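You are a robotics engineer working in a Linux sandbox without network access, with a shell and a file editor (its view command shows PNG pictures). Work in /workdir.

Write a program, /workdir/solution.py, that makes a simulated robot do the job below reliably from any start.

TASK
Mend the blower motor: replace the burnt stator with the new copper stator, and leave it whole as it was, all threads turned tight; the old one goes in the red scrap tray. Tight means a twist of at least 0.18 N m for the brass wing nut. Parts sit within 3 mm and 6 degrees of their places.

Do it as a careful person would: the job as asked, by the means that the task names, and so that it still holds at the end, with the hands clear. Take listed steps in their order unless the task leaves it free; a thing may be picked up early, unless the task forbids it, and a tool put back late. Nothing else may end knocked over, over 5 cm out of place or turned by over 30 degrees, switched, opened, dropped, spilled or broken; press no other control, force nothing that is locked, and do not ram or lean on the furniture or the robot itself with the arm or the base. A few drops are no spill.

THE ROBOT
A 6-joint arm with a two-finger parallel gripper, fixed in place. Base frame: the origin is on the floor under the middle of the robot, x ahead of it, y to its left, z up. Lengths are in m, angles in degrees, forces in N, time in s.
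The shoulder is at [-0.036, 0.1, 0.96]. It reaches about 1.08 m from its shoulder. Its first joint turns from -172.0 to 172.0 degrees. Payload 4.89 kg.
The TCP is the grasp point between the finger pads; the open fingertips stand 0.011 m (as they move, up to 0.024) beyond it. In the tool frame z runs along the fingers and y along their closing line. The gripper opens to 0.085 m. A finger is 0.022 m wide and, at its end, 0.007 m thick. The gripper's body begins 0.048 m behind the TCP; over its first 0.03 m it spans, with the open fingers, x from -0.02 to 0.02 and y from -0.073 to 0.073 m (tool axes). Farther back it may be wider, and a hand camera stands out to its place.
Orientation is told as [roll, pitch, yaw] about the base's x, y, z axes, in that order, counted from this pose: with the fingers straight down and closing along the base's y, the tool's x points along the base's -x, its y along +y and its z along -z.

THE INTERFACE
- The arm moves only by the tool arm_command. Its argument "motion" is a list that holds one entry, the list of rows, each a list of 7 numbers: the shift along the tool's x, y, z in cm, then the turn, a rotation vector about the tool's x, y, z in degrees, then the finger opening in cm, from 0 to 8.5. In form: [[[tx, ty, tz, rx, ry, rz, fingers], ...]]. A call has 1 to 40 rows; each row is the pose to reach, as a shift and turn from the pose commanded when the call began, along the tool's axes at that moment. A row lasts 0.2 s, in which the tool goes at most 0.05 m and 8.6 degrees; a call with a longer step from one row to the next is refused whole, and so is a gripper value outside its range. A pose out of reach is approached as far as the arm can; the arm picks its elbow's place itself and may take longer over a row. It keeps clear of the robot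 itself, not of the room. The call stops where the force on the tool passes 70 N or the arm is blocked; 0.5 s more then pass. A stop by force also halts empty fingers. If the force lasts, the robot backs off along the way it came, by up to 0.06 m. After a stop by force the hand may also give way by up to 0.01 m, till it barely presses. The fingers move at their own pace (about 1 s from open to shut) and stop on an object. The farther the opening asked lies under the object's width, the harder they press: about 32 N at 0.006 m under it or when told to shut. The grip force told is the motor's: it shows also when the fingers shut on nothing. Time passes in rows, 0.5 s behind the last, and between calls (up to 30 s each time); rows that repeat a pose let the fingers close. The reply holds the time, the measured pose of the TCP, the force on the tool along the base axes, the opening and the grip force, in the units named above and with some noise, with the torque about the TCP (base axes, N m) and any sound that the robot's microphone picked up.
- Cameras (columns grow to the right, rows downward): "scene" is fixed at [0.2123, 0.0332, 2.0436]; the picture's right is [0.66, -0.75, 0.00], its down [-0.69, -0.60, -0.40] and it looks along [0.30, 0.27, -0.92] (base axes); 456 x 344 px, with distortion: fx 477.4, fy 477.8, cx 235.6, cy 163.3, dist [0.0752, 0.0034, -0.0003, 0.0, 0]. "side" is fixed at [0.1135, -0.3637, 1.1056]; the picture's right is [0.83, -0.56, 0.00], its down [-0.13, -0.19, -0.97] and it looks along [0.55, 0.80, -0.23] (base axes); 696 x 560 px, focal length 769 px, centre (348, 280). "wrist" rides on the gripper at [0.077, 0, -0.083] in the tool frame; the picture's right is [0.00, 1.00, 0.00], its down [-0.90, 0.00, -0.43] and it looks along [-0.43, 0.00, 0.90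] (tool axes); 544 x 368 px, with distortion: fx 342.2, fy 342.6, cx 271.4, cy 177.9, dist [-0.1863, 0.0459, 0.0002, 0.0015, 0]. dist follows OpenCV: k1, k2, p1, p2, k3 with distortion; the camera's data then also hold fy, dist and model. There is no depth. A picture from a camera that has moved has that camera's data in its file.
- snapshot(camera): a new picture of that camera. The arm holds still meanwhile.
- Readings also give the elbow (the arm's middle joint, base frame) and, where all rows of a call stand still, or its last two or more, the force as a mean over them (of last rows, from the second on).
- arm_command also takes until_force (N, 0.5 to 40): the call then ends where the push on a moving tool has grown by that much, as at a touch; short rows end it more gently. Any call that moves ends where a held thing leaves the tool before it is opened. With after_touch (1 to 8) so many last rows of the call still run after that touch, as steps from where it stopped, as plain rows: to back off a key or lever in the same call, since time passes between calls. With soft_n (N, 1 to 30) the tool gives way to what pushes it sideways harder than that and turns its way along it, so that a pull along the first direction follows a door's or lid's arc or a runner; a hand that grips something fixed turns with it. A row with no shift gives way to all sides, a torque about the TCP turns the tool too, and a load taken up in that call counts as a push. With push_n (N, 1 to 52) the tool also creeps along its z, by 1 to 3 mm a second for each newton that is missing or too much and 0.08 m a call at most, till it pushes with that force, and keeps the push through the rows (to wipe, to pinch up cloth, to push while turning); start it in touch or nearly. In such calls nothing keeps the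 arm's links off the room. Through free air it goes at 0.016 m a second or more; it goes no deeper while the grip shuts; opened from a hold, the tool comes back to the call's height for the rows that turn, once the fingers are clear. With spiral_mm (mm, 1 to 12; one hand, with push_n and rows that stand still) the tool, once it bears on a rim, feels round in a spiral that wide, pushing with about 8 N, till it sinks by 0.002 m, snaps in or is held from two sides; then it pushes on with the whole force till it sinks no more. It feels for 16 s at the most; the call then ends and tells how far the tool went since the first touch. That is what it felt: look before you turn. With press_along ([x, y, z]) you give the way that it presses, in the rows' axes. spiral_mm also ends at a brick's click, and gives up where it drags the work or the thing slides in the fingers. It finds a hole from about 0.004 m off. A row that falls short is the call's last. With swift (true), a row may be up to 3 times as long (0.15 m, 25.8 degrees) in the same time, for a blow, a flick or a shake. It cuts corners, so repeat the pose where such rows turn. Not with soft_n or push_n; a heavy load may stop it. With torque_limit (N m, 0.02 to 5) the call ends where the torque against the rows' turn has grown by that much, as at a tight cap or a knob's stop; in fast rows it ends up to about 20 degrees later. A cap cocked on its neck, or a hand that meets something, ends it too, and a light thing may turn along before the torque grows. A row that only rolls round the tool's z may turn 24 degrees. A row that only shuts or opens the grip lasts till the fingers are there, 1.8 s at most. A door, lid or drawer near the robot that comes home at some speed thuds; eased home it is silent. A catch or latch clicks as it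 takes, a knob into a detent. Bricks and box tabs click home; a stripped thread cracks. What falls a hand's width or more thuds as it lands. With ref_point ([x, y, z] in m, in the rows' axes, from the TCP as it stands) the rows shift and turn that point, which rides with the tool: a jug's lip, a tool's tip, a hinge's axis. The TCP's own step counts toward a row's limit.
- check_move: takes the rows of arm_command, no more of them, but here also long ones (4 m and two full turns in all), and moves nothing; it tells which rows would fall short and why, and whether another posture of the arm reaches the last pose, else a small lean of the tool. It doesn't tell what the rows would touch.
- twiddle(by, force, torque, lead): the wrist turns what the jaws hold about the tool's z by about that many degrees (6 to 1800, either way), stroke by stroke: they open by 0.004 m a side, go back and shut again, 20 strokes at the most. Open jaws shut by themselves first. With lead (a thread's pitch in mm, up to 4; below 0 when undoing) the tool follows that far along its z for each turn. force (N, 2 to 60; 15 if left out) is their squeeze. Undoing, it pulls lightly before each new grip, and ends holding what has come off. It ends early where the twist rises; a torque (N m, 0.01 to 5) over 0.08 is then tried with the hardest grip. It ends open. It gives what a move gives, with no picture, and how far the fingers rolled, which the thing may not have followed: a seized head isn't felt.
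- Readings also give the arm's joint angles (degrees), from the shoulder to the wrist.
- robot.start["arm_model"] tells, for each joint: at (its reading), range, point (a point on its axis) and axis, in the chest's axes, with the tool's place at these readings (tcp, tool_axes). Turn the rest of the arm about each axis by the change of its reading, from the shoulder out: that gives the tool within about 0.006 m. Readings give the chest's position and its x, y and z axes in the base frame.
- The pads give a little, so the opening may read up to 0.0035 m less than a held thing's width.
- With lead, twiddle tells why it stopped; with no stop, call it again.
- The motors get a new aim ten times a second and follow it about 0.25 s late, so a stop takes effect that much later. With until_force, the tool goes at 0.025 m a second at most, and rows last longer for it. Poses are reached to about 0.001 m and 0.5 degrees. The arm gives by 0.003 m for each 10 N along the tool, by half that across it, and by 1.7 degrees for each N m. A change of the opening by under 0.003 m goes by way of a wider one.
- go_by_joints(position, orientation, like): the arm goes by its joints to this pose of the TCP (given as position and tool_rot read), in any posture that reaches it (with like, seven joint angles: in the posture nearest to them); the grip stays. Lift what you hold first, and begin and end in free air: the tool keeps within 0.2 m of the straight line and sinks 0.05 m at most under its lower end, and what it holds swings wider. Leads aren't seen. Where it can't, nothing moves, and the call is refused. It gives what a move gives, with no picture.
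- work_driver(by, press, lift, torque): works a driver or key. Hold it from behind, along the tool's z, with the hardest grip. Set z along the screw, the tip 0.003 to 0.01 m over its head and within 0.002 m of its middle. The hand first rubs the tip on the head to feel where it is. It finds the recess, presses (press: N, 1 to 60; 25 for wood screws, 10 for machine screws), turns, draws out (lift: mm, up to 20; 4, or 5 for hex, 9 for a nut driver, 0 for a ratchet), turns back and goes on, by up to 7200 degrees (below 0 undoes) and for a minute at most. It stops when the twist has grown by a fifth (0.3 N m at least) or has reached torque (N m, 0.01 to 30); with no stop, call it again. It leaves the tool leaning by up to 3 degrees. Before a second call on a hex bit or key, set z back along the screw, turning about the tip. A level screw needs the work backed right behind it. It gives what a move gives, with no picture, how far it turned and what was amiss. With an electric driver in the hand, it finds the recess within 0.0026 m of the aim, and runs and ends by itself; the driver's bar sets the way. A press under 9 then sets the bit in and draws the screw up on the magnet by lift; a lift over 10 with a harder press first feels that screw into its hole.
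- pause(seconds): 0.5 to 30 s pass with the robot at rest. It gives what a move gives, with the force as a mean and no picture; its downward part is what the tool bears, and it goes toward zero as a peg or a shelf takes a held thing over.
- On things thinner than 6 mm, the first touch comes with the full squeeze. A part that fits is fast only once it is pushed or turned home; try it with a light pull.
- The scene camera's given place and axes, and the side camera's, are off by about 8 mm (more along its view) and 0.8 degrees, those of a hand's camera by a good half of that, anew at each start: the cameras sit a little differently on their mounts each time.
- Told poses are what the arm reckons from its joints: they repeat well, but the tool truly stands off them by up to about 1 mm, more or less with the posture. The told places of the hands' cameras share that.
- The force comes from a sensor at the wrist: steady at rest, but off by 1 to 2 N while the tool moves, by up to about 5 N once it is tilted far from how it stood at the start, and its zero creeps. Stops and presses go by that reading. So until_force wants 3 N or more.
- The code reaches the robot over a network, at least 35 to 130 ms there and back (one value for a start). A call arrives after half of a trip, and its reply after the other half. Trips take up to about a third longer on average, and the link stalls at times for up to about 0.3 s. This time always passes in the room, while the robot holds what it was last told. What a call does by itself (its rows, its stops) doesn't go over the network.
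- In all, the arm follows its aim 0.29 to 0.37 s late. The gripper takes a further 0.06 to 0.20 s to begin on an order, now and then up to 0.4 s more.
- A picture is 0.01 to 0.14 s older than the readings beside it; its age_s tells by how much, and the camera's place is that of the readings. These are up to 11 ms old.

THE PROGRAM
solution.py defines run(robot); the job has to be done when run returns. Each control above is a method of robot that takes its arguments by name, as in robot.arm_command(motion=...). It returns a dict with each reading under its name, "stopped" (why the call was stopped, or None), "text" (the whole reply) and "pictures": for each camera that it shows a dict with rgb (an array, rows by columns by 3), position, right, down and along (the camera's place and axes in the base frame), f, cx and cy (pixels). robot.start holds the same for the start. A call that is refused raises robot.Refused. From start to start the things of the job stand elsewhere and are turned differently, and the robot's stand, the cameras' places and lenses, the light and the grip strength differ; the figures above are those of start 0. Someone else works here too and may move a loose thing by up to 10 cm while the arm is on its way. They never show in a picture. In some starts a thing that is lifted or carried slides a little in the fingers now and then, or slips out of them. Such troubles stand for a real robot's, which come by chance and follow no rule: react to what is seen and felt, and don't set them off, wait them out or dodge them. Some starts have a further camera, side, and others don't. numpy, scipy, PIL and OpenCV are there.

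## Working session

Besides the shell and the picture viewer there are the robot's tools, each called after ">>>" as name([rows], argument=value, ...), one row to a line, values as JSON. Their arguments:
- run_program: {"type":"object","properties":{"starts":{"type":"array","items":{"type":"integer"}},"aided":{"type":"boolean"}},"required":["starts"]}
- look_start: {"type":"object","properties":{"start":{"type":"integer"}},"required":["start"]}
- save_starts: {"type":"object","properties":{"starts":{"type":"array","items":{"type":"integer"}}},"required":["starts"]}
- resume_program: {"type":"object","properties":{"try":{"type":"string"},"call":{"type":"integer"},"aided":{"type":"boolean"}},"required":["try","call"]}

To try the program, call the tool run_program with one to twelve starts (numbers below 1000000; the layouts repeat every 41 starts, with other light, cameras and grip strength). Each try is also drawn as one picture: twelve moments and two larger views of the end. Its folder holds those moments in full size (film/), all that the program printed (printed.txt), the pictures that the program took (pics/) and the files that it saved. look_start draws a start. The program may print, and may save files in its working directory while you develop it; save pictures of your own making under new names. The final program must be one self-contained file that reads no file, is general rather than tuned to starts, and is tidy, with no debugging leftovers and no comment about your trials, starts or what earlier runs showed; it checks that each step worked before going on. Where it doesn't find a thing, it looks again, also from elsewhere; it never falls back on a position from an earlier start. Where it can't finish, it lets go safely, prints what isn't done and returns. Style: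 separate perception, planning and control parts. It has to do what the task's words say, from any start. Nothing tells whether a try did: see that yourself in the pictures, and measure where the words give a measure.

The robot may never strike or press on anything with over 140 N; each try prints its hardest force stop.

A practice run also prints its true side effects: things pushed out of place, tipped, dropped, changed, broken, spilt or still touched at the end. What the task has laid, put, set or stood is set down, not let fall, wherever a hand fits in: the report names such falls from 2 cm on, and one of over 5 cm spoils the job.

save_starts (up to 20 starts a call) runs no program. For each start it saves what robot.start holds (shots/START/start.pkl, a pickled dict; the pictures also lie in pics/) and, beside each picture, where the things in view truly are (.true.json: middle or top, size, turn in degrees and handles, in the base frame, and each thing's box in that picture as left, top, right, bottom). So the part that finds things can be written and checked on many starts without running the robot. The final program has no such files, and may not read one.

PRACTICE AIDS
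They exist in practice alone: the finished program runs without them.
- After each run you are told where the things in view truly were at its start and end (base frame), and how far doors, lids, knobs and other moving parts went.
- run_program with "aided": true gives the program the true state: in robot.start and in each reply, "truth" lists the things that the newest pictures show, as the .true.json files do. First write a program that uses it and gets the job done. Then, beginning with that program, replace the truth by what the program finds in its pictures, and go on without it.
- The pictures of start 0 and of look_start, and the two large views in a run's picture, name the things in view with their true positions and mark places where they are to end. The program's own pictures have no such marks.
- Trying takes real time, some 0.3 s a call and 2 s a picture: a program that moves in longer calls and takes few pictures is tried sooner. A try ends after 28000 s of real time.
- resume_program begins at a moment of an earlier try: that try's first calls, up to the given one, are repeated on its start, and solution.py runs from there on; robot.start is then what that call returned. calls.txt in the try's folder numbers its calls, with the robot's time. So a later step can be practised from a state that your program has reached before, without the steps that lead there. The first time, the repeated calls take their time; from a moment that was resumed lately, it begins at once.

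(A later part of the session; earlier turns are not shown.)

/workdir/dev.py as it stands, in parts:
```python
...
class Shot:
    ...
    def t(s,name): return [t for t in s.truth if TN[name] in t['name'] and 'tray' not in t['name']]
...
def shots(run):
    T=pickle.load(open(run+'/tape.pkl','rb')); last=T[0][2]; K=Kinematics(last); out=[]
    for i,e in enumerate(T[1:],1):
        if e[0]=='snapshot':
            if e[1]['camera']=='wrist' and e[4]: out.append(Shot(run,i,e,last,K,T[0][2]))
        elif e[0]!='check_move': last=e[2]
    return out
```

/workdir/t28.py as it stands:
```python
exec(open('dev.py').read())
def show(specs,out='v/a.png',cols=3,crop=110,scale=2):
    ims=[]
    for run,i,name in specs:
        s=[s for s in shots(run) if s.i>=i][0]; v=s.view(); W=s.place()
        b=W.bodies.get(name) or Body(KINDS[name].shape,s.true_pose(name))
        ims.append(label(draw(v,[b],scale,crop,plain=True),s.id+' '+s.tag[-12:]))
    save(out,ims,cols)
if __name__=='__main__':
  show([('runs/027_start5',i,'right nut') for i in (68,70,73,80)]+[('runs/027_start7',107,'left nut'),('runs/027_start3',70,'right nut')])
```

View /workdir/v/a.png

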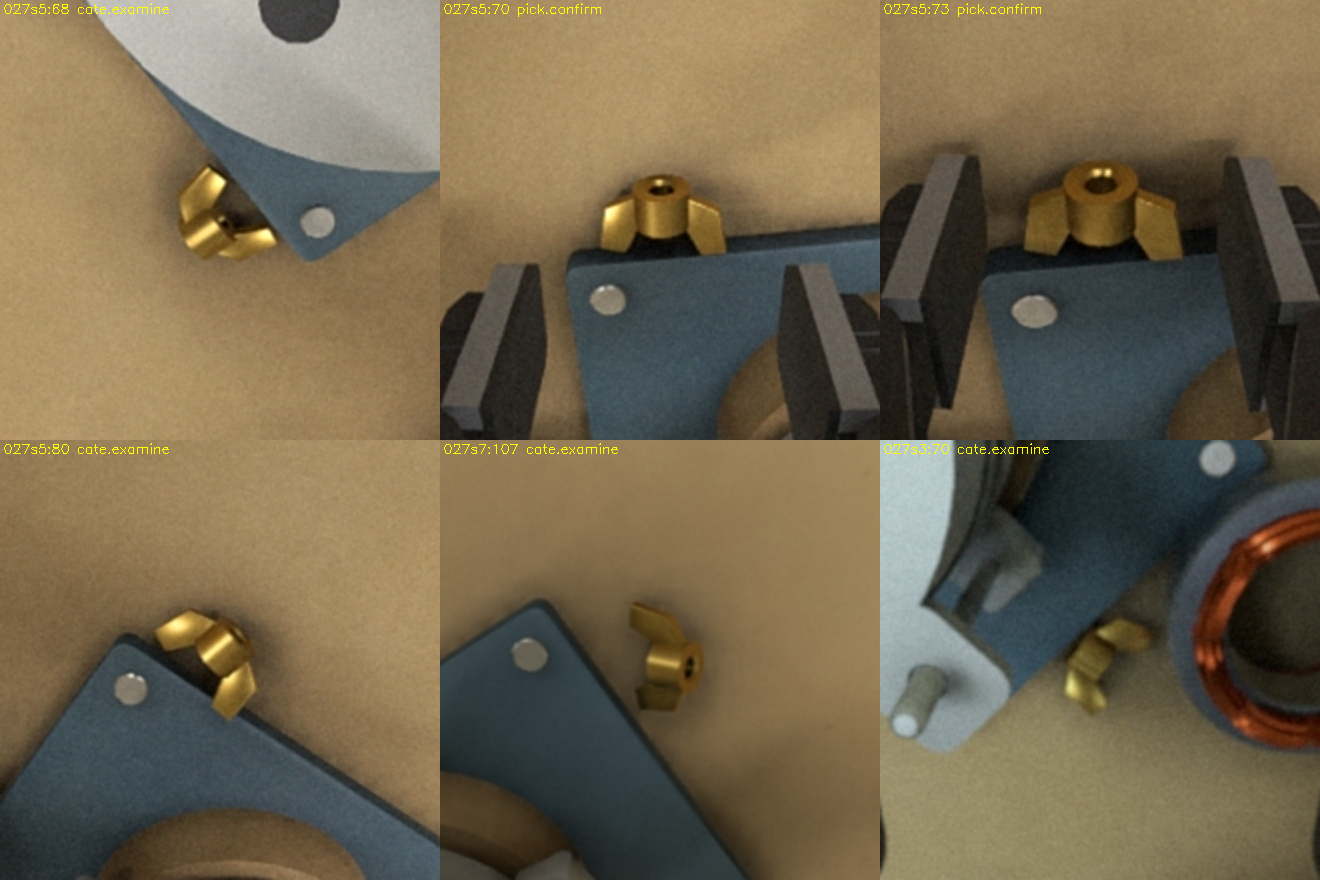

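```bash
cd /workdir && p(){ echo == $1; grep -v '^  ' runs/027_start$1/log.txt | awk -v n="DROP $2 " 'index($0,n)==1{f=1} f' | grep -v '^JUDGE' | cut -c1-135 | head -$3; }; p 25 150 22; p 8 133 32; p 0 116 12; p 28 133 26; p 27 167 12;
```

```text
== 25
DROP 150 old stator carry at [ 0.07  -0.024  0.144]
UPSET 151 dropped
IDENT 157 tray ov 0.89 ed 0.36 err [ 3.4  0.3 -4.3] tilt 0/0 dyaw -1.5
FIND old stator ov 0.82 ed 0.39 err [-10.4  -4.1  11.9] tilt 0/34 dyaw -14.0; ov 0.75 ed 0.47 err [ 33.   20.  -33.7] tilt 42/34 dyaw -
IDENT 163 old stator ov 0.92 ed 0.37 err [ 0.4  1.4 -3.1] tilt 4/34 dyaw -11.4
IDENT 163 old stator ov 0.94 ed 0.45 err [-0.1  1.5 -3.7] tilt 27/34 dyaw 17.7
TOOK old stator lean 27 in part 0 w 0.0735/0.0730
UPSET 171 the part slipped out of the fingers
IDENT 177 tray ov 0.87 ed 0.33 err [ 3.9 -1.4 -0.6] tilt 0/0 dyaw -2.6
FIND old stator ov 0.86 ed 0.59 err [-2.1 -2.2  3.9] tilt 30/30 dyaw -8.4;
IDENT 183 old stator ov 0.93 ed 0.57 err [-0.4 -0.3 -0.5] tilt 30/30 dyaw -0.6
TOOK old stator lean 30 in part 0 w 0.0620/0.0620
DROP 190 old stator lift at [0.049 0.004 0.054]
UPSET 191 dropped
IDENT 197 tray ov 0.89 ed 0.33 err [ 1.6  0.2 -0.6] tilt 0/0 dyaw -2.1
FIND old stator ov 0.86 ed 0.37 err [ 1.4  2.1 -5.3] tilt 0/31 dyaw -16.0;
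IDENT 203 old stator ov 0.93 ed 0.59 err [-0.5  0.2 -1.1] tilt 30/31 dyaw -14.7
TOOK old stator lean 30 in part 0 w 0.0727/0.0730
UPSET 211 the part slipped out of the fingers
IDENT 217 tray ov 0.88 ed 0.33 err [ 3.  -0.6 -0.6] tilt 0/0 dyaw -1.9
FIND old stator ov 0.86 ed 0.41 err [ 0.9  1.6 -4.6] tilt 0/38 dyaw 15.0;
IDENT 223 old stator ov 0.91 ed 0.31 err [ 0.2  0.6 -2.7] tilt 0/38 dyaw 16.3
== 8
DROP 133 old stator carry at [ 0.129 -0.033  0.144]
UPSET 134 dropped
IDENT 140 tray ov 0.86 ed 0.40 err [ 1.6  0.7 -0.4] tilt 0/0 dyaw 0.6
FIND old stator ov 0.69 ed 0.36 err [-4.6  2.2 -0.2] tilt 73/90 dyaw 7.2; ov 0.33 ed 0.34 err [-49.9 108.2  55.1] tilt 47/90 dyaw -12.6
IDENT 146 old stator ov 0.65 ed 0.47 err [-0.3 -0.1 -1.7] tilt 89/90 dyaw 0.1
TOOK old stator lean 46 in part 45 w 0.0727/0.0730
IDENT 163 old stator ov 0.70 ed 0.58 err [-0.5  0.5 -0.4] tilt 0/0 dyaw -12.5
TOOK old stator lean 0 in part 0 w 0.0727/0.0730
IDENT 181 old stator ov 0.67 ed 0.63 err [-0.9 -0.1 -0.6] tilt 0/0 dyaw -10.5
STEP fit the new stator call 181 t 447.4
IDENT 185 new stator ov 0.70 ed 0.64 err [-1.   0.9 -0.4] tilt 0/0 dyaw -9.6
PHASE err [-1.   0.9 -0.4] tilt 0/0 dyaw -1.4
TOOK new stator lean 0 in part 0 w 0.0727/0.0730
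DROP 195 new stator carry at [ 0.013 -0.005  0.144]
UPSET 196 dropped
FIND new stator ov 0.55 ed 0.46 err [ 17.5   3.6 -32.9] tilt 12/35 dyaw -15.3;
IDENT 204 new stator ov 0.44 ed 0.33 err [ 5.5 -4.5 -2.4] tilt 27/35 dyaw -0.2
IDENT 204 new stator ov 0.73 ed 0.64 err [-1.2  0.3  0. ] tilt 36/35 dyaw 15.4
PHASE err [-1.2  0.3  0. ] tilt 36/35 dyaw -1.8
TOOK new stator lean 36 in part 0 w 0.0727/0.0730
DROP 211 new stator lift at [0.05  0.004 0.058]
UPSET 212 dropped
FIND new stator ov 0.64 ed 0.50 err [ 16.4  10.5 -28.4] tilt 22/35 dyaw -19.3;
IDENT 220 new stator ov 0.56 ed 0.36 err [-1.2 -1.8 -7.2] tilt 28/35 dyaw -14.5
IDENT 220 new stator ov 0.73 ed 0.66 err [-1.3  0.3 -0. ] tilt 34/35 dyaw 3.2
PHASE err [-1.3  0.3 -0. ] tilt 34/35 dyaw -4.1
TOOK new stator lean 34 in part 0 w 0.0727/0.0730
UPSET 230 the part slipped out of the fingers
FIND new stator ov 0.65 ed 0.74 err [-2.7 -0.8  2.8] tilt 32/32 dyaw -10.3;
IDENT 238 new stator ov 0.71 ed 0.71 err [-0.9  0.7 -0.4] tilt 32/32 dyaw -10.1
PHASE err [-0.9  0.7 -0.4] tilt 32/32 dyaw -4.5
TOOK new stator lean 32 in part 0 w 0.0727/0.0730
== 0
DROP 116 end shield carry at [-0.011 -0.035  0.144]
UPSET 117 dropped
FIND end shield ov 0.91 ed 0.64 err [ 166.9 -137.5  -68.2] tilt 42/45 dyaw 5.4; ov 0.87 ed 0.59 err [ 164.9 -166.8  -68.6] tilt 43/45 d
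IDENT 125 end shield ov 0.63 ed 0.18 err [ 202.9 -114.6  -52.7] tilt 0/45 dyaw -9.9
IDENT 125 end shield ov 0.58 ed 0.20 err [207.  -70.1 -48.3] tilt 0/45 dyaw -34.2
IDENT 129 end shield ov 0.57 ed 0.21 err [ 204.5 -141.7  -57.5] tilt 3/45 dyaw 50.2
IDENT 129 end shield ov 0.66 ed 0.14 err [ 201.4 -104.9  -47.6] tilt 0/45 dyaw 38.3
FIND end shield ov 0.89 ed 0.78 err [-1.  -1.3  2.4] tilt 46/45 dyaw -0.3; ov 0.86 ed 0.77 err [ 157.6 -152.   -55. ] tilt 42/45 dyaw -
IDENT 135 end shield ov 0.90 ed 0.82 err [-0.  -0.2  0.2] tilt 45/45 dyaw 0.3
UPSET 137 the end shield is not where it was
FIND end shield ov 0.89 ed 0.90 err [ 170.3 -158.4  -68.5] tilt 42/45 dyaw 41.7; ov 0.88 ed 0.78 err [-1.1 -1.   2.1] tilt 46/45 dyaw -
IDENT 145 end shield ov 0.61 ed 0.16 err [ 204.  -129.9  -56.2] tilt 4/45 dyaw 36.4
== 28
DROP 133 end shield carry at [-0.012 -0.035  0.144]
UPSET 134 dropped
FIND end shield ov 0.74 ed 0.85 err [259.3  31.7 -44.4] tilt 90/45 dyaw -87.8; ov 0.86 ed 0.59 err [ 110.6 -133.5  -69.1] tilt 39/45 dy
IDENT 142 end shield ov 0.84 ed 0.20 err [258.2   3.5 -15. ] tilt 51/45 dyaw -29.6
IDENT 142 end shield ov 0.91 ed 0.20 err [250.5 -30.5   5.4] tilt 3/45 dyaw -45.3
UPSET 144 the end shield is not where it was
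FIND end shield ov 0.88 ed 0.39 err [163.1 -80.6 -46.2] tilt 69/45 dyaw -2.5; ov 0.70 ed 0.25 err [404.8 122.8 -89.3] tilt 165/45 dyaw 
IDENT 152 end shield ov 0.91 ed 0.19 err [ 186.5 -109.8  -28.6] tilt 89/45 dyaw -57.0
IDENT 152 end shield ov 0.91 ed 0.27 err [184.1 -81.4  25.9] tilt 89/45 dyaw -39.6
UPSET 154 the end shield is not where it was
FIND end shield ov 0.78 ed 0.35 err [  97.6 -139.8  -44.3] tilt 66/45 dyaw -0.2; ov 0.86 ed 0.27 err [260.5  -7.4 -45. ] tilt 70/45 dya
IDENT 162 end shield ov 0.80 ed 0.25 err [ 140.5 -109.9  -22.6] tilt 74/45 dyaw -9.5
IDENT 162 end shield ov 0.94 ed 0.21 err [182.2 -97.7 -22.6] tilt 92/45 dyaw -2.0
UPSET 162 there is no way to grasp the end shield
IDENT 168 end shield ov 0.94 ed 0.33 err [204.7 -66.   16.8] tilt 121/45 dyaw 9.1
IDENT 168 end shield ov 0.94 ed 0.27 err [217.8 -46.7  63.6] tilt 67/45 dyaw -20.3
UPSET 170 the end shield is not where it was
FIND end shield ov 0.78 ed 0.48 err [  59.7 -197.6  -66.8] tilt 71/45 dyaw 19.4; ov 0.51 ed 0.50 err [35.8  5.9 55.2] tilt 96/45 dyaw 7
IDENT 178 end shield ov 0.49 ed 0.17 err [  75.7 -209.9  -71.5] tilt 5/45 dyaw 35.3
IDENT 182 end shield ov 0.80 ed 0.40 err [  4.8 -25.2  -4.6] tilt 74/45 dyaw 75.4
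IDENT 182 end shield ov 0.88 ed 0.37 err [-1.5  0.5  5. ] tilt 48/45 dyaw 1.6
TOOK end shield lean 31 in part 30 w 0.0814/0.0804
DROP 192 end shield carry at [-0.019 -0.054  0.126]
UPSET 193 dropped
FIND end shield ov 0.93 ed 0.56 err [ 299.  -433.3  705.1] tilt 45/42 dyaw 6.4; ov 0.51 ed 0.17 err [ 185.  -337.3  782.2] tilt 92/42 d
IDENT 201 end shield ov 0.86 ed 0.27 err [ 335.4 -445.1  721.4] tilt 66/42 dyaw 76.1
== 27
DROP 167 end shield carry at [-0.024 -0.066  0.144]
UPSET 168 dropped
FIND end shield ov 0.79 ed 0.84 err [-0.5  4.1  2.6] tilt 161/180 dyaw 4.8; ov 0.91 ed 0.17 err [344.5  62.4  24. ] tilt 119/180 dyaw -
IDENT 176 end shield ov 0.81 ed 0.68 err [ 0.1 -0.7  2. ] tilt 166/180 dyaw 4.0
TOOK end shield lean 51 in part 120 w 0.0828/0.0804
STEP put the old stator in the tray call 190 t 480.0
IDENT 194 tray ov 0.91 ed 0.36 err [ 2.5  0.5 -0.6] tilt 0/0 dyaw 0.1
TOOK old stator lean 0 in part 0 w 0.0612/0.0620
DROP 199 old stator carry at [ 0.235 -0.048  0.088]
UPSET 200 dropped
IDENT 206 tray ov 0.89 ed 0.42 err [ 1.9  1.  -0.6] tilt 0/0 dyaw -0.4
FIND old stator ov 0.67 ed 0.62 err [ 0.3  0.3 -0.6] tilt 0/180 dyaw 1.0;
```

```bash
cd /workdir && python3 - <<'E'
from t28 import *
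def first(run,n,name):
    return [s.i for s in shots(run) if s.i>n and 'examine' in s.tag and s.t(name)][0]
sp=[('runs/027_start%d'%r,first('runs/027_start%d'%r,n,name),name) for r,n,name in ((25,150,'old stator'),(8,195,'new stator'),(0,116,'end shield'),(27,167,'end shield'),(8,271,'end shield'),(4,134,'old stator'))]
show(sp,crop=150,scale=1.45)
E
```

```text
(no output)
```

View /workdir/v/a.png

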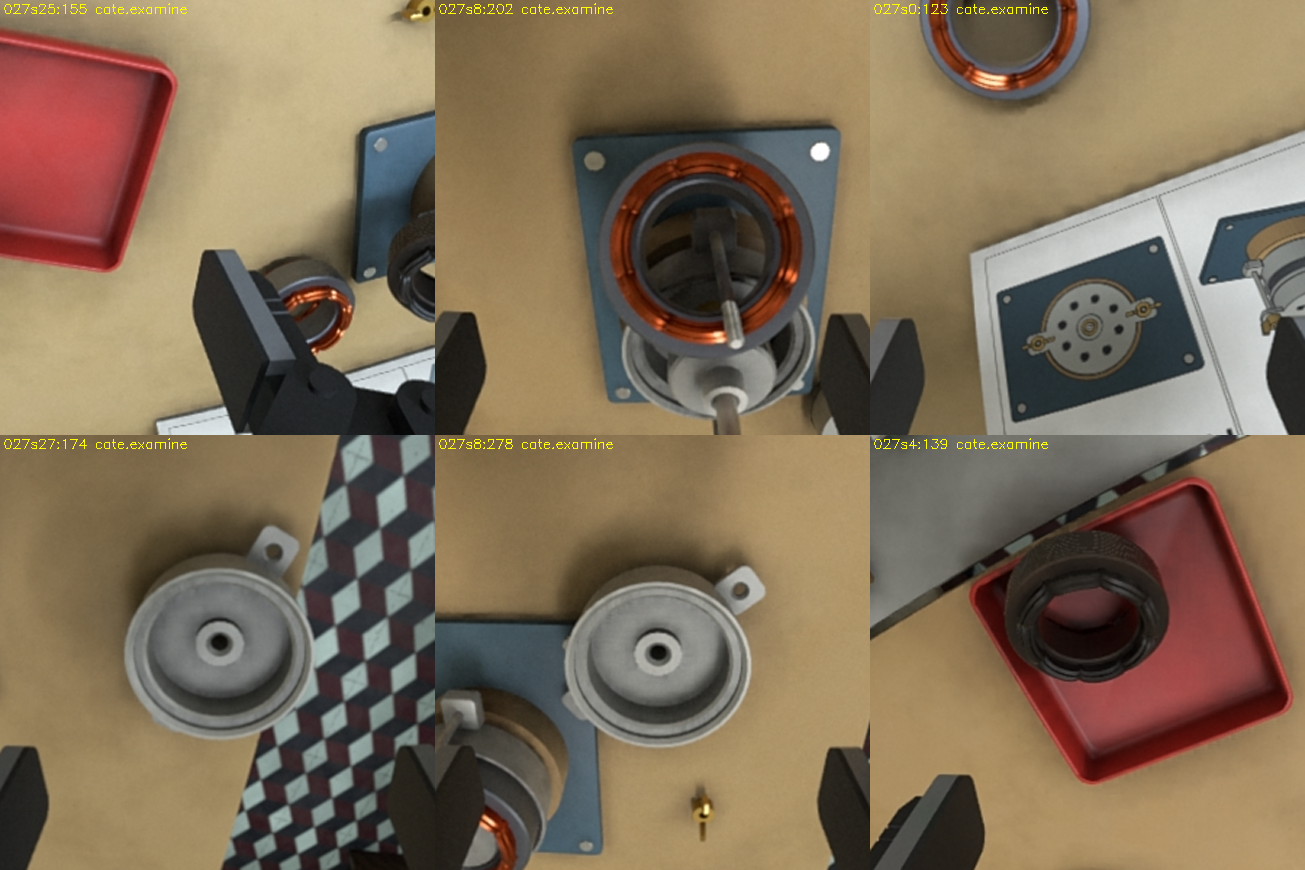

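```bash
cd /workdir; ls; wc -l src/*; cat build.sh
```

```text
__pycache__
build.sh
cal0.py
cal1.py
dbg.py
dev.py
drops.py
ed.py
ex1.py
ex10.py
ex11.py
ex2.py
ex3.py
ex4.py
ex5.py
ex6.py
ex7.py
ex8.py
ex9.py
exA.py
exB.py
exC.py
exD.py
exG.py
exS.py
geo.py
lib0.py
pics
pk.py
reach.py
runs
sheet.py
shots
solution.py
src
src_bak1
src_bak2
src_bak3
st0.py
start0
t1.py
t10.py
t11.py
t12.py
t13.py
t14.py
t15.py
t16.py
t17.py
t18.py
t19.py
t2.py
t20.py
t21.py
t22.py
t23.py
t24.py
t25.py
t26.py
t27.py
t28.py
t3.py
t4.py
t5.py
t6.py
t7.py
t8.py
t9.py
tab.py
v
  357 src/p1_shapes.py
  467 src/p2_perception.py
  399 src/p3_planning.py
  508 src/p4_control.py
  231 src/p5_job.py
 1962 total
#!/bin/sh
cd /workdir; cat src/p[0-9]_*.py "$@" > solution.py; python3 -m py_compile solution.py && wc -l solution.py
```

```bash
cd /workdir; cat src/p0* src/p1*
```

```text
"""Mends the blower motor: nuts and end shield off, stators swapped, shield on, nuts tight.

The file has five parts: shapes, perception, planning, control and the job.
Lengths are in metres, angles in degrees, forces in newtons.
"""
import itertools
import math
from contextlib import suppress
from dataclasses import dataclass, replace
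from functools import lru_cache, partial

import cv2
import numpy as np
from scipy.ndimage import uniform_filter1d
from scipy.optimize import least_squares
from scipy.spatial.transform import Rotation

# ======================================================================================
# Shapes: poses, solids, and the dimensions of the motor's parts and of the hand
# ======================================================================================

X, Y, Z = np.eye(3)


def unit(vectors):
    return vectors / np.maximum(np.linalg.norm(vectors, axis=-1, keepdims=True), 1e-12)


def apart(first, second):
    """The level distance between points."""
    return np.linalg.norm((first - second)[..., :2], axis=-1)


def wrap(angle, period=360.0):
    return (angle + period / 2) % period - period / 2


def heading(vector):
    return math.degrees(math.atan2(vector[1], vector[0]))


def towards(angle):
    return np.array([math.cos(math.radians(angle)), math.sin(math.radians(angle)), 0.0])


def turn(vector):
    """The matrix of a rotation vector given in degrees."""
    return cv2.Rodrigues(np.radians(np.asarray(vector, float)))[0]


def turn_vector(matrix):
    return Rotation.from_matrix(matrix).as_rotvec(degrees=True)


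def swing(start, end):
    """The rotation vector of the shortest turn from one direction to another."""
    axis = np.cross(start, end)
    return unit(axis) * math.degrees(math.atan2(np.linalg.norm(axis), start @ end))


class Pose:
    def __init__(self, p=(0, 0, 0), R=np.eye(3)):
        self.p, self.R = np.array(p, float), np.array(R, float)

    @staticmethod
    def standing(p, yaw):
        return Pose(p, turn(yaw * Z))

    def __matmul__(self, other):
        if isinstance(other, Pose):
            return Pose(self @ other.p, self.R @ other.R)
        return np.asarray(other) @ self.R.T + self.p

    def local(self, points):
        return (points - self.p) @ self.R

    def shifted(self, shift):
        return Pose(self.p + shift, self.R)

    def raised(self, height):
        return self.shifted(height * Z)

    def backed(self, distance):
        return self.shifted(-distance * self.axis)

    def turned(self, vector):
        return Pose(self.p, turn(vector) @ self.R)

    @property
    def inverse(self):
        return Pose(-self.p @ self.R, self.R.T)

    @property
    def axis(self):
        return self.R[:, 2]

    @property
    def tilt(self):
        return math.degrees(math.acos(np.clip(self.R[2, 2], -1, 1)))

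    @property
    def yaw(self):
        return heading(self.R[:, 0])


def angle_between(first, second):
    return np.linalg.norm(turn_vector(first.R.T @ second.R))


def circle(radius, z, centre=(0, 0), step=0.002):
    """Points on a level circle, with their tangents."""
    angles = np.linspace(0, 2 * np.pi, int(np.clip(2 * np.pi * radius / step, 12, 72)), False)
    cos, sin, zero = np.cos(angles), np.sin(angles), 0 * angles
    return np.c_[centre[0] + radius * cos, centre[1] + radius * sin, zero + z, -sin, cos, zero]


def segment(start, end, step=0.0015):
    """Points along a line, with their tangents."""
    count = int(np.clip(np.linalg.norm(end - start) / step, 2, 16))
    points = start + np.outer((np.arange(count) + 0.5) / count, end - start)
    return np.c_[points, np.tile(unit(end - start), (count, 1))]


class Drum:
    """An upright cylinder, hollow if it has a bore; with bevelled ends it looks shorter."""

    def __init__(self, radius, low, high, bore=0.0, centre=(0, 0), bevel=0.0):
        self.radius, self.low, self.high, self.bore = radius, low, high, bore
        self.centre = np.array(centre, float)
        self.rims = low + bevel, high - bevel
        self.edges = np.vstack([circle(r, z, centre) for r in (radius, bore) if r for z in self.rims])
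        self.corners = np.vstack([circle(radius - bevel, z, centre) for z in (low, high)])[:, :3]

    def distance(self, points):
        r = np.hypot(points[..., 0] - self.centre[0], points[..., 1] - self.centre[1])
        side = np.maximum(r - self.radius, self.bore - r) if self.bore else r - self.radius
        return np.maximum(side, np.maximum(self.low - points[..., 2], points[..., 2] - self.high))

    def hit(self, eye, rays):
        """How far each ray goes before it meets the solid."""
        offset = eye[:2] - self.centre
        a = rays[:, 0] ** 2 + rays[:, 1] ** 2 + 1e-12
        b = rays[:, :2] @ offset / a

        def within(radius):
            square = b * b - (offset @ offset - radius ** 2) / a
            half = np.where(square > 0, np.sqrt(abs(square)), -1.0)
            return -b - half, -b + half

        low, high = ((z - eye[2]) / (rays[:, 2] + 1e-12) for z in self.rims)
        enter, leave = within(self.radius)
        enter = np.maximum(enter, np.minimum(low, high))
        leave = np.minimum(leave, np.maximum(low, high))
        if self.bore:
            into, out = within(self.bore)
            enter = np.where((into < enter) & (enter < out), out, enter)
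        return np.where((0 < enter) & (enter < leave), enter, np.inf)

    def outline(self, eye):
        offset = eye[:2] - self.centre
        if np.linalg.norm(offset) <= self.radius:
            return self.edges
        spread = math.degrees(math.acos(self.radius / np.linalg.norm(offset)))
        feet = [np.r_[self.centre, 0] + self.radius * towards(heading(offset) + side * spread)
                for side in (-1, 1)]
        return np.vstack([self.edges] + [segment(*(foot + z * Z for z in self.rims)) for foot in feet])


class Slab:
    """A convex polygon in the plane of two axes, extruded along the third."""

    def __init__(self, polygon, first, second, low, high):
        normal = np.abs(np.cross(first, second))
        base = np.array(polygon) @ np.array([first, second])
        following = np.roll(base, -1, axis=0)
        self.corners = np.vstack([base + low * normal, base + high * normal])
        outward = unit(np.cross(following - base, normal))
        outward *= np.sign(np.sum(outward * (base - base.mean(axis=0)), axis=1))[:, None]
        self.normals = np.vstack([outward, -normal, normal])
        self.offsets = np.r_[np.sum(outward * base, axis=1), -low, high]
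        self.edges = np.vstack(
            [segment(a + level * normal, b + level * normal)
             for a, b in zip(base, following) for level in (low, high)]
            + [segment(a + low * normal, a + high * normal) for a in base])

    def distance(self, points):
        return (points @ self.normals.T - self.offsets).max(axis=-1)

    def hit(self, eye, rays):
        slopes = self.normals @ rays.T + 1e-12
        lengths = (self.offsets - self.normals @ eye)[:, None] / slopes
        enter = np.where(slopes < 0, lengths, -np.inf).max(axis=0)
        leave = np.where(slopes > 0, lengths, np.inf).min(axis=0)
        return np.where((0 < enter) & (enter < leave), enter, np.inf)

    def outline(self, eye):
        return self.edges


def box(xs, ys, zs):
    return Slab([(xs[0], ys[0]), (xs[1], ys[0]), (xs[1], ys[1]), (xs[0], ys[1])], X, Y, *zs)


class Shape:
    """Solids in one frame; if it has marks, these are the lines it is recognised by."""

    def __init__(self, solids, marks=()):
        self.solids, self.marks = list(solids), list(marks)
        self.corners = np.vstack([solid.corners for solid in self.solids])
        self.middle = (self.corners.min(axis=0) + self.corners.max(axis=0)) / 2
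        self.radius = np.linalg.norm(self.corners - self.middle, axis=1).max()

    def distance(self, points):
        return np.min([solid.distance(points) for solid in self.solids], axis=0)

    def outline(self, eye):
        return np.vstack(self.marks or [solid.outline(eye) for solid in self.solids])


@dataclass
class Body:
    """A shape at a pose."""
    shape: Shape
    pose: Pose

    @property
    def middle(self):
        return self.pose @ self.shape.middle

    @property
    def bottom(self):
        return (self.pose @ self.shape.corners)[:, 2].min()

    @property
    def top(self):
        return (self.pose @ self.shape.corners)[:, 2].max()

    def distance(self, points):
        return self.shape.distance(self.pose.local(points))

    def moved(self, shift, vector):
        """Its pose after a shift and a turn about its middle."""
        pose = self.pose.turned(vector)
        return pose.shifted(self.middle + shift - pose @ self.shape.middle)

    def hits(self, eye, rays):
        """How far each ray goes before it meets each of the solids."""
        eye, rays = self.pose.local(eye), rays @ self.pose.R
        return np.array([solid.hit(eye, rays) for solid in self.shape.solids])


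# The motor's frame has its origin on the bench under the shaft, and x along the two studs.
PLATE_TOP = 0.008
HOUSING_TOP = 0.0595
STATOR_SEAT = 0.043
SHIELD_SEAT = 0.067
NUT_SEAT = 0.094
STUD_TOP = 0.106
SHAFT_TOP = 0.134
STUD_SPACING = 0.047
THREAD_LENGTH = 0.0048
THREAD_PITCH = 0.0008
SIDES = (1, -1)

# The frame of a loose part has its origin in the middle of its underside.
NUT_HUB = 0.009
NUT_HEIGHT = 0.017
WING_SPAN = 0.030
WING_THICKNESS = 0.0032
SHIELD_WIDTH = 0.0804
SHIELD_FACE = 0.027
SHIELD_HEIGHT = 0.039
BOSS_WIDTH = 0.022
VENT_RADIUS = 0.004
VENTS = np.array([0.025 * towards(22.5 + 45 * k) + SHIELD_FACE * Z for k in range(8)])
CORE_TOP = 0.030
CORE_WIDTH = 0.073
COIL_WIDTH = 0.062
STATOR_HEIGHT = 0.038
TRAY_HALF = 0.0625
TRAY_FLOOR = 0.004
TRAY_RIM = 0.028

WING = [(0.005, 0.001), (0.0128, 0.0048), (0.015, 0.015), (0.0105, 0.017), (0.005, 0.008)]
NUT = Shape([Drum(0.0065, 0, NUT_HUB, bore=0.0027)]
            + [Slab(WING, side * X, Z, -WING_THICKNESS / 2, WING_THICKNESS / 2) for side in SIDES])
SHIELD = Shape([Drum(0.0402, 0, SHIELD_FACE), Drum(BOSS_WIDTH / 2, SHIELD_FACE, SHIELD_HEIGHT),
                box((-0.057, 0.057), (-0.008, 0.008), (0.021, SHIELD_FACE))],
               [circle(VENT_RADIUS, SHIELD_FACE, vent, 0.001) for vent in VENTS]
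               + [circle(0.0402, SHIELD_FACE), circle(BOSS_WIDTH / 2, SHIELD_HEIGHT)]
               + [circle(0.003, SHIELD_FACE, (side * STUD_SPACING, 0)) for side in SIDES])
STATOR = Shape([Drum(CORE_WIDTH / 2, STATOR_HEIGHT - CORE_TOP, CORE_TOP, bore=0.022, bevel=0.001),
                Drum(COIL_WIDTH / 2, 0, STATOR_HEIGHT, bore=0.024, bevel=0.0035)])
TRAY = Shape([box((-TRAY_HALF, TRAY_HALF), (-TRAY_HALF, TRAY_HALF), (0, TRAY_FLOOR))]
             + [Slab([(0.06, -TRAY_HALF), (TRAY_HALF, -TRAY_HALF), (TRAY_HALF, TRAY_HALF),
                      (0.06, TRAY_HALF)], side * a, b, 0, TRAY_RIM)
                for side in SIDES for a, b in ((X, Y), (Y, X))])
SCREWS = np.array([(0.07 * a, 0.05 * b, 0.0092) for a in SIDES for b in SIDES])
BASE = Shape([box((-0.0795, 0.0795), (-0.0595, 0.0595), (0, PLATE_TOP)),
              Drum(0.044, PLATE_TOP, 0.028), Drum(0.0402, 0.028, HOUSING_TOP),
              Drum(0.0215, HOUSING_TOP, 0.072), Drum(0.0075, 0.072, 0.083),
              Drum(0.004, 0.072, SHAFT_TOP), box((-0.055, 0.055), (-0.008, 0.008), (0.032, 0.042))]
             + [Drum(0.0025, 0.042, STUD_TOP, centre=(side * STUD_SPACING, 0)) for side in SIDES],
             [circle(0.0042, screw[2], screw, 0.001) for screw in SCREWS])
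CLOSED_MOTOR = Shape(
    BASE.solids + [Drum(0.0402, HOUSING_TOP, NUT_SEAT), Drum(0.0115, NUT_SEAT, 0.1065)]
    + [box((side * 0.032, side * 0.062), (-0.008, 0.008), (0.088, 0.111)) for side in SIDES],
    BASE.marks + [circle(VENT_RADIUS, NUT_SEAT, vent, 0.001) for vent in VENTS]
    + [circle(0.0402, NUT_SEAT)])


@dataclass(frozen=True)
class Kind:
    """How a loose thing looks, and how it may lie: tilted, and spun about its own axis."""
    shape: Shape
    tone: str
    tinted: tuple
    period: float
    tilts: tuple = ()
    spins: tuple = (0,)


WING_NUT = Kind(NUT, "brass", (0, 1, 2), 180, (30, 60, 90, 121, 150), (0, 90))
END_SHIELD = Kind(SHIELD, "steel", (0, 1, 2), 180, (20, 45, 70, 90, 120, 145, 165), (0, 45, 90, 135))
NEW_STATOR = Kind(STATOR, "copper", (1,), 0, (12, 25, 45, 70, 90))
OLD_STATOR = Kind(STATOR, "burnt", (0, 1), 0, (12, 25, 45, 70, 90))
SCRAP_TRAY = Kind(TRAY, "red", (0, 1, 2, 3, 4), 90)
NUTS = {"right nut": 1, "left nut": -1}
KINDS = {"right nut": WING_NUT, "left nut": WING_NUT, "end shield": END_SHIELD,
         "old stator": OLD_STATOR, "new stator": NEW_STATOR, "tray": SCRAP_TRAY}

FINGER_HALF = 0.011
PALM = 0.048
WIDEST = 0.085


def fingertip(opening):
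    """How far the fingertips stand beyond the TCP: they swing forward as they close."""
    return math.sqrt(0.0575 ** 2 - (0.037 - (WIDEST - opening) / 2) ** 2) - 0.033


@lru_cache(maxsize=None)
def hand_shape(opening):
    """Fingers, linkage, body and camera, in the tool frame."""
    inner, tip = opening / 2, fingertip(opening)
    pad = [(inner, tip), (inner + 0.007, tip), (inner + 0.008, tip - 0.038), (inner, tip - 0.038)]
    back = [(inner + 0.007, tip - 0.012), (inner + 0.014, tip - 0.018),
            (inner + 0.018, tip - 0.04), (inner + 0.007, tip - 0.04)]
    link = [(inner + 0.002, tip - 0.038), (inner + 0.026, tip - 0.038),
            (0.064 + opening / 9, -0.066), (0.06, -0.095), (0.008, -0.095), (0.008, -0.075)]
    solids = [Slab(polygon, side * Y, Z, -half, half) for side in SIDES
              for polygon, half in ((pad, FINGER_HALF), (back, FINGER_HALF), (link, 0.02))]
    return Shape(solids + [box((-0.02, 0.02), (-0.03, 0.03), (-0.08, -PALM)),
                           Drum(0.042, -0.2, -0.075),
                           box((-0.062, -0.03), (-0.02, 0.02), (-0.115, -0.075)),
                           box((0.04, 0.105), (-0.024, 0.024), (-0.12, -0.09)),
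                           box((0.06, 0.1), (-0.024, 0.024), (-0.1, -0.074))])cat: 'src/p0*': No such file or directory
```

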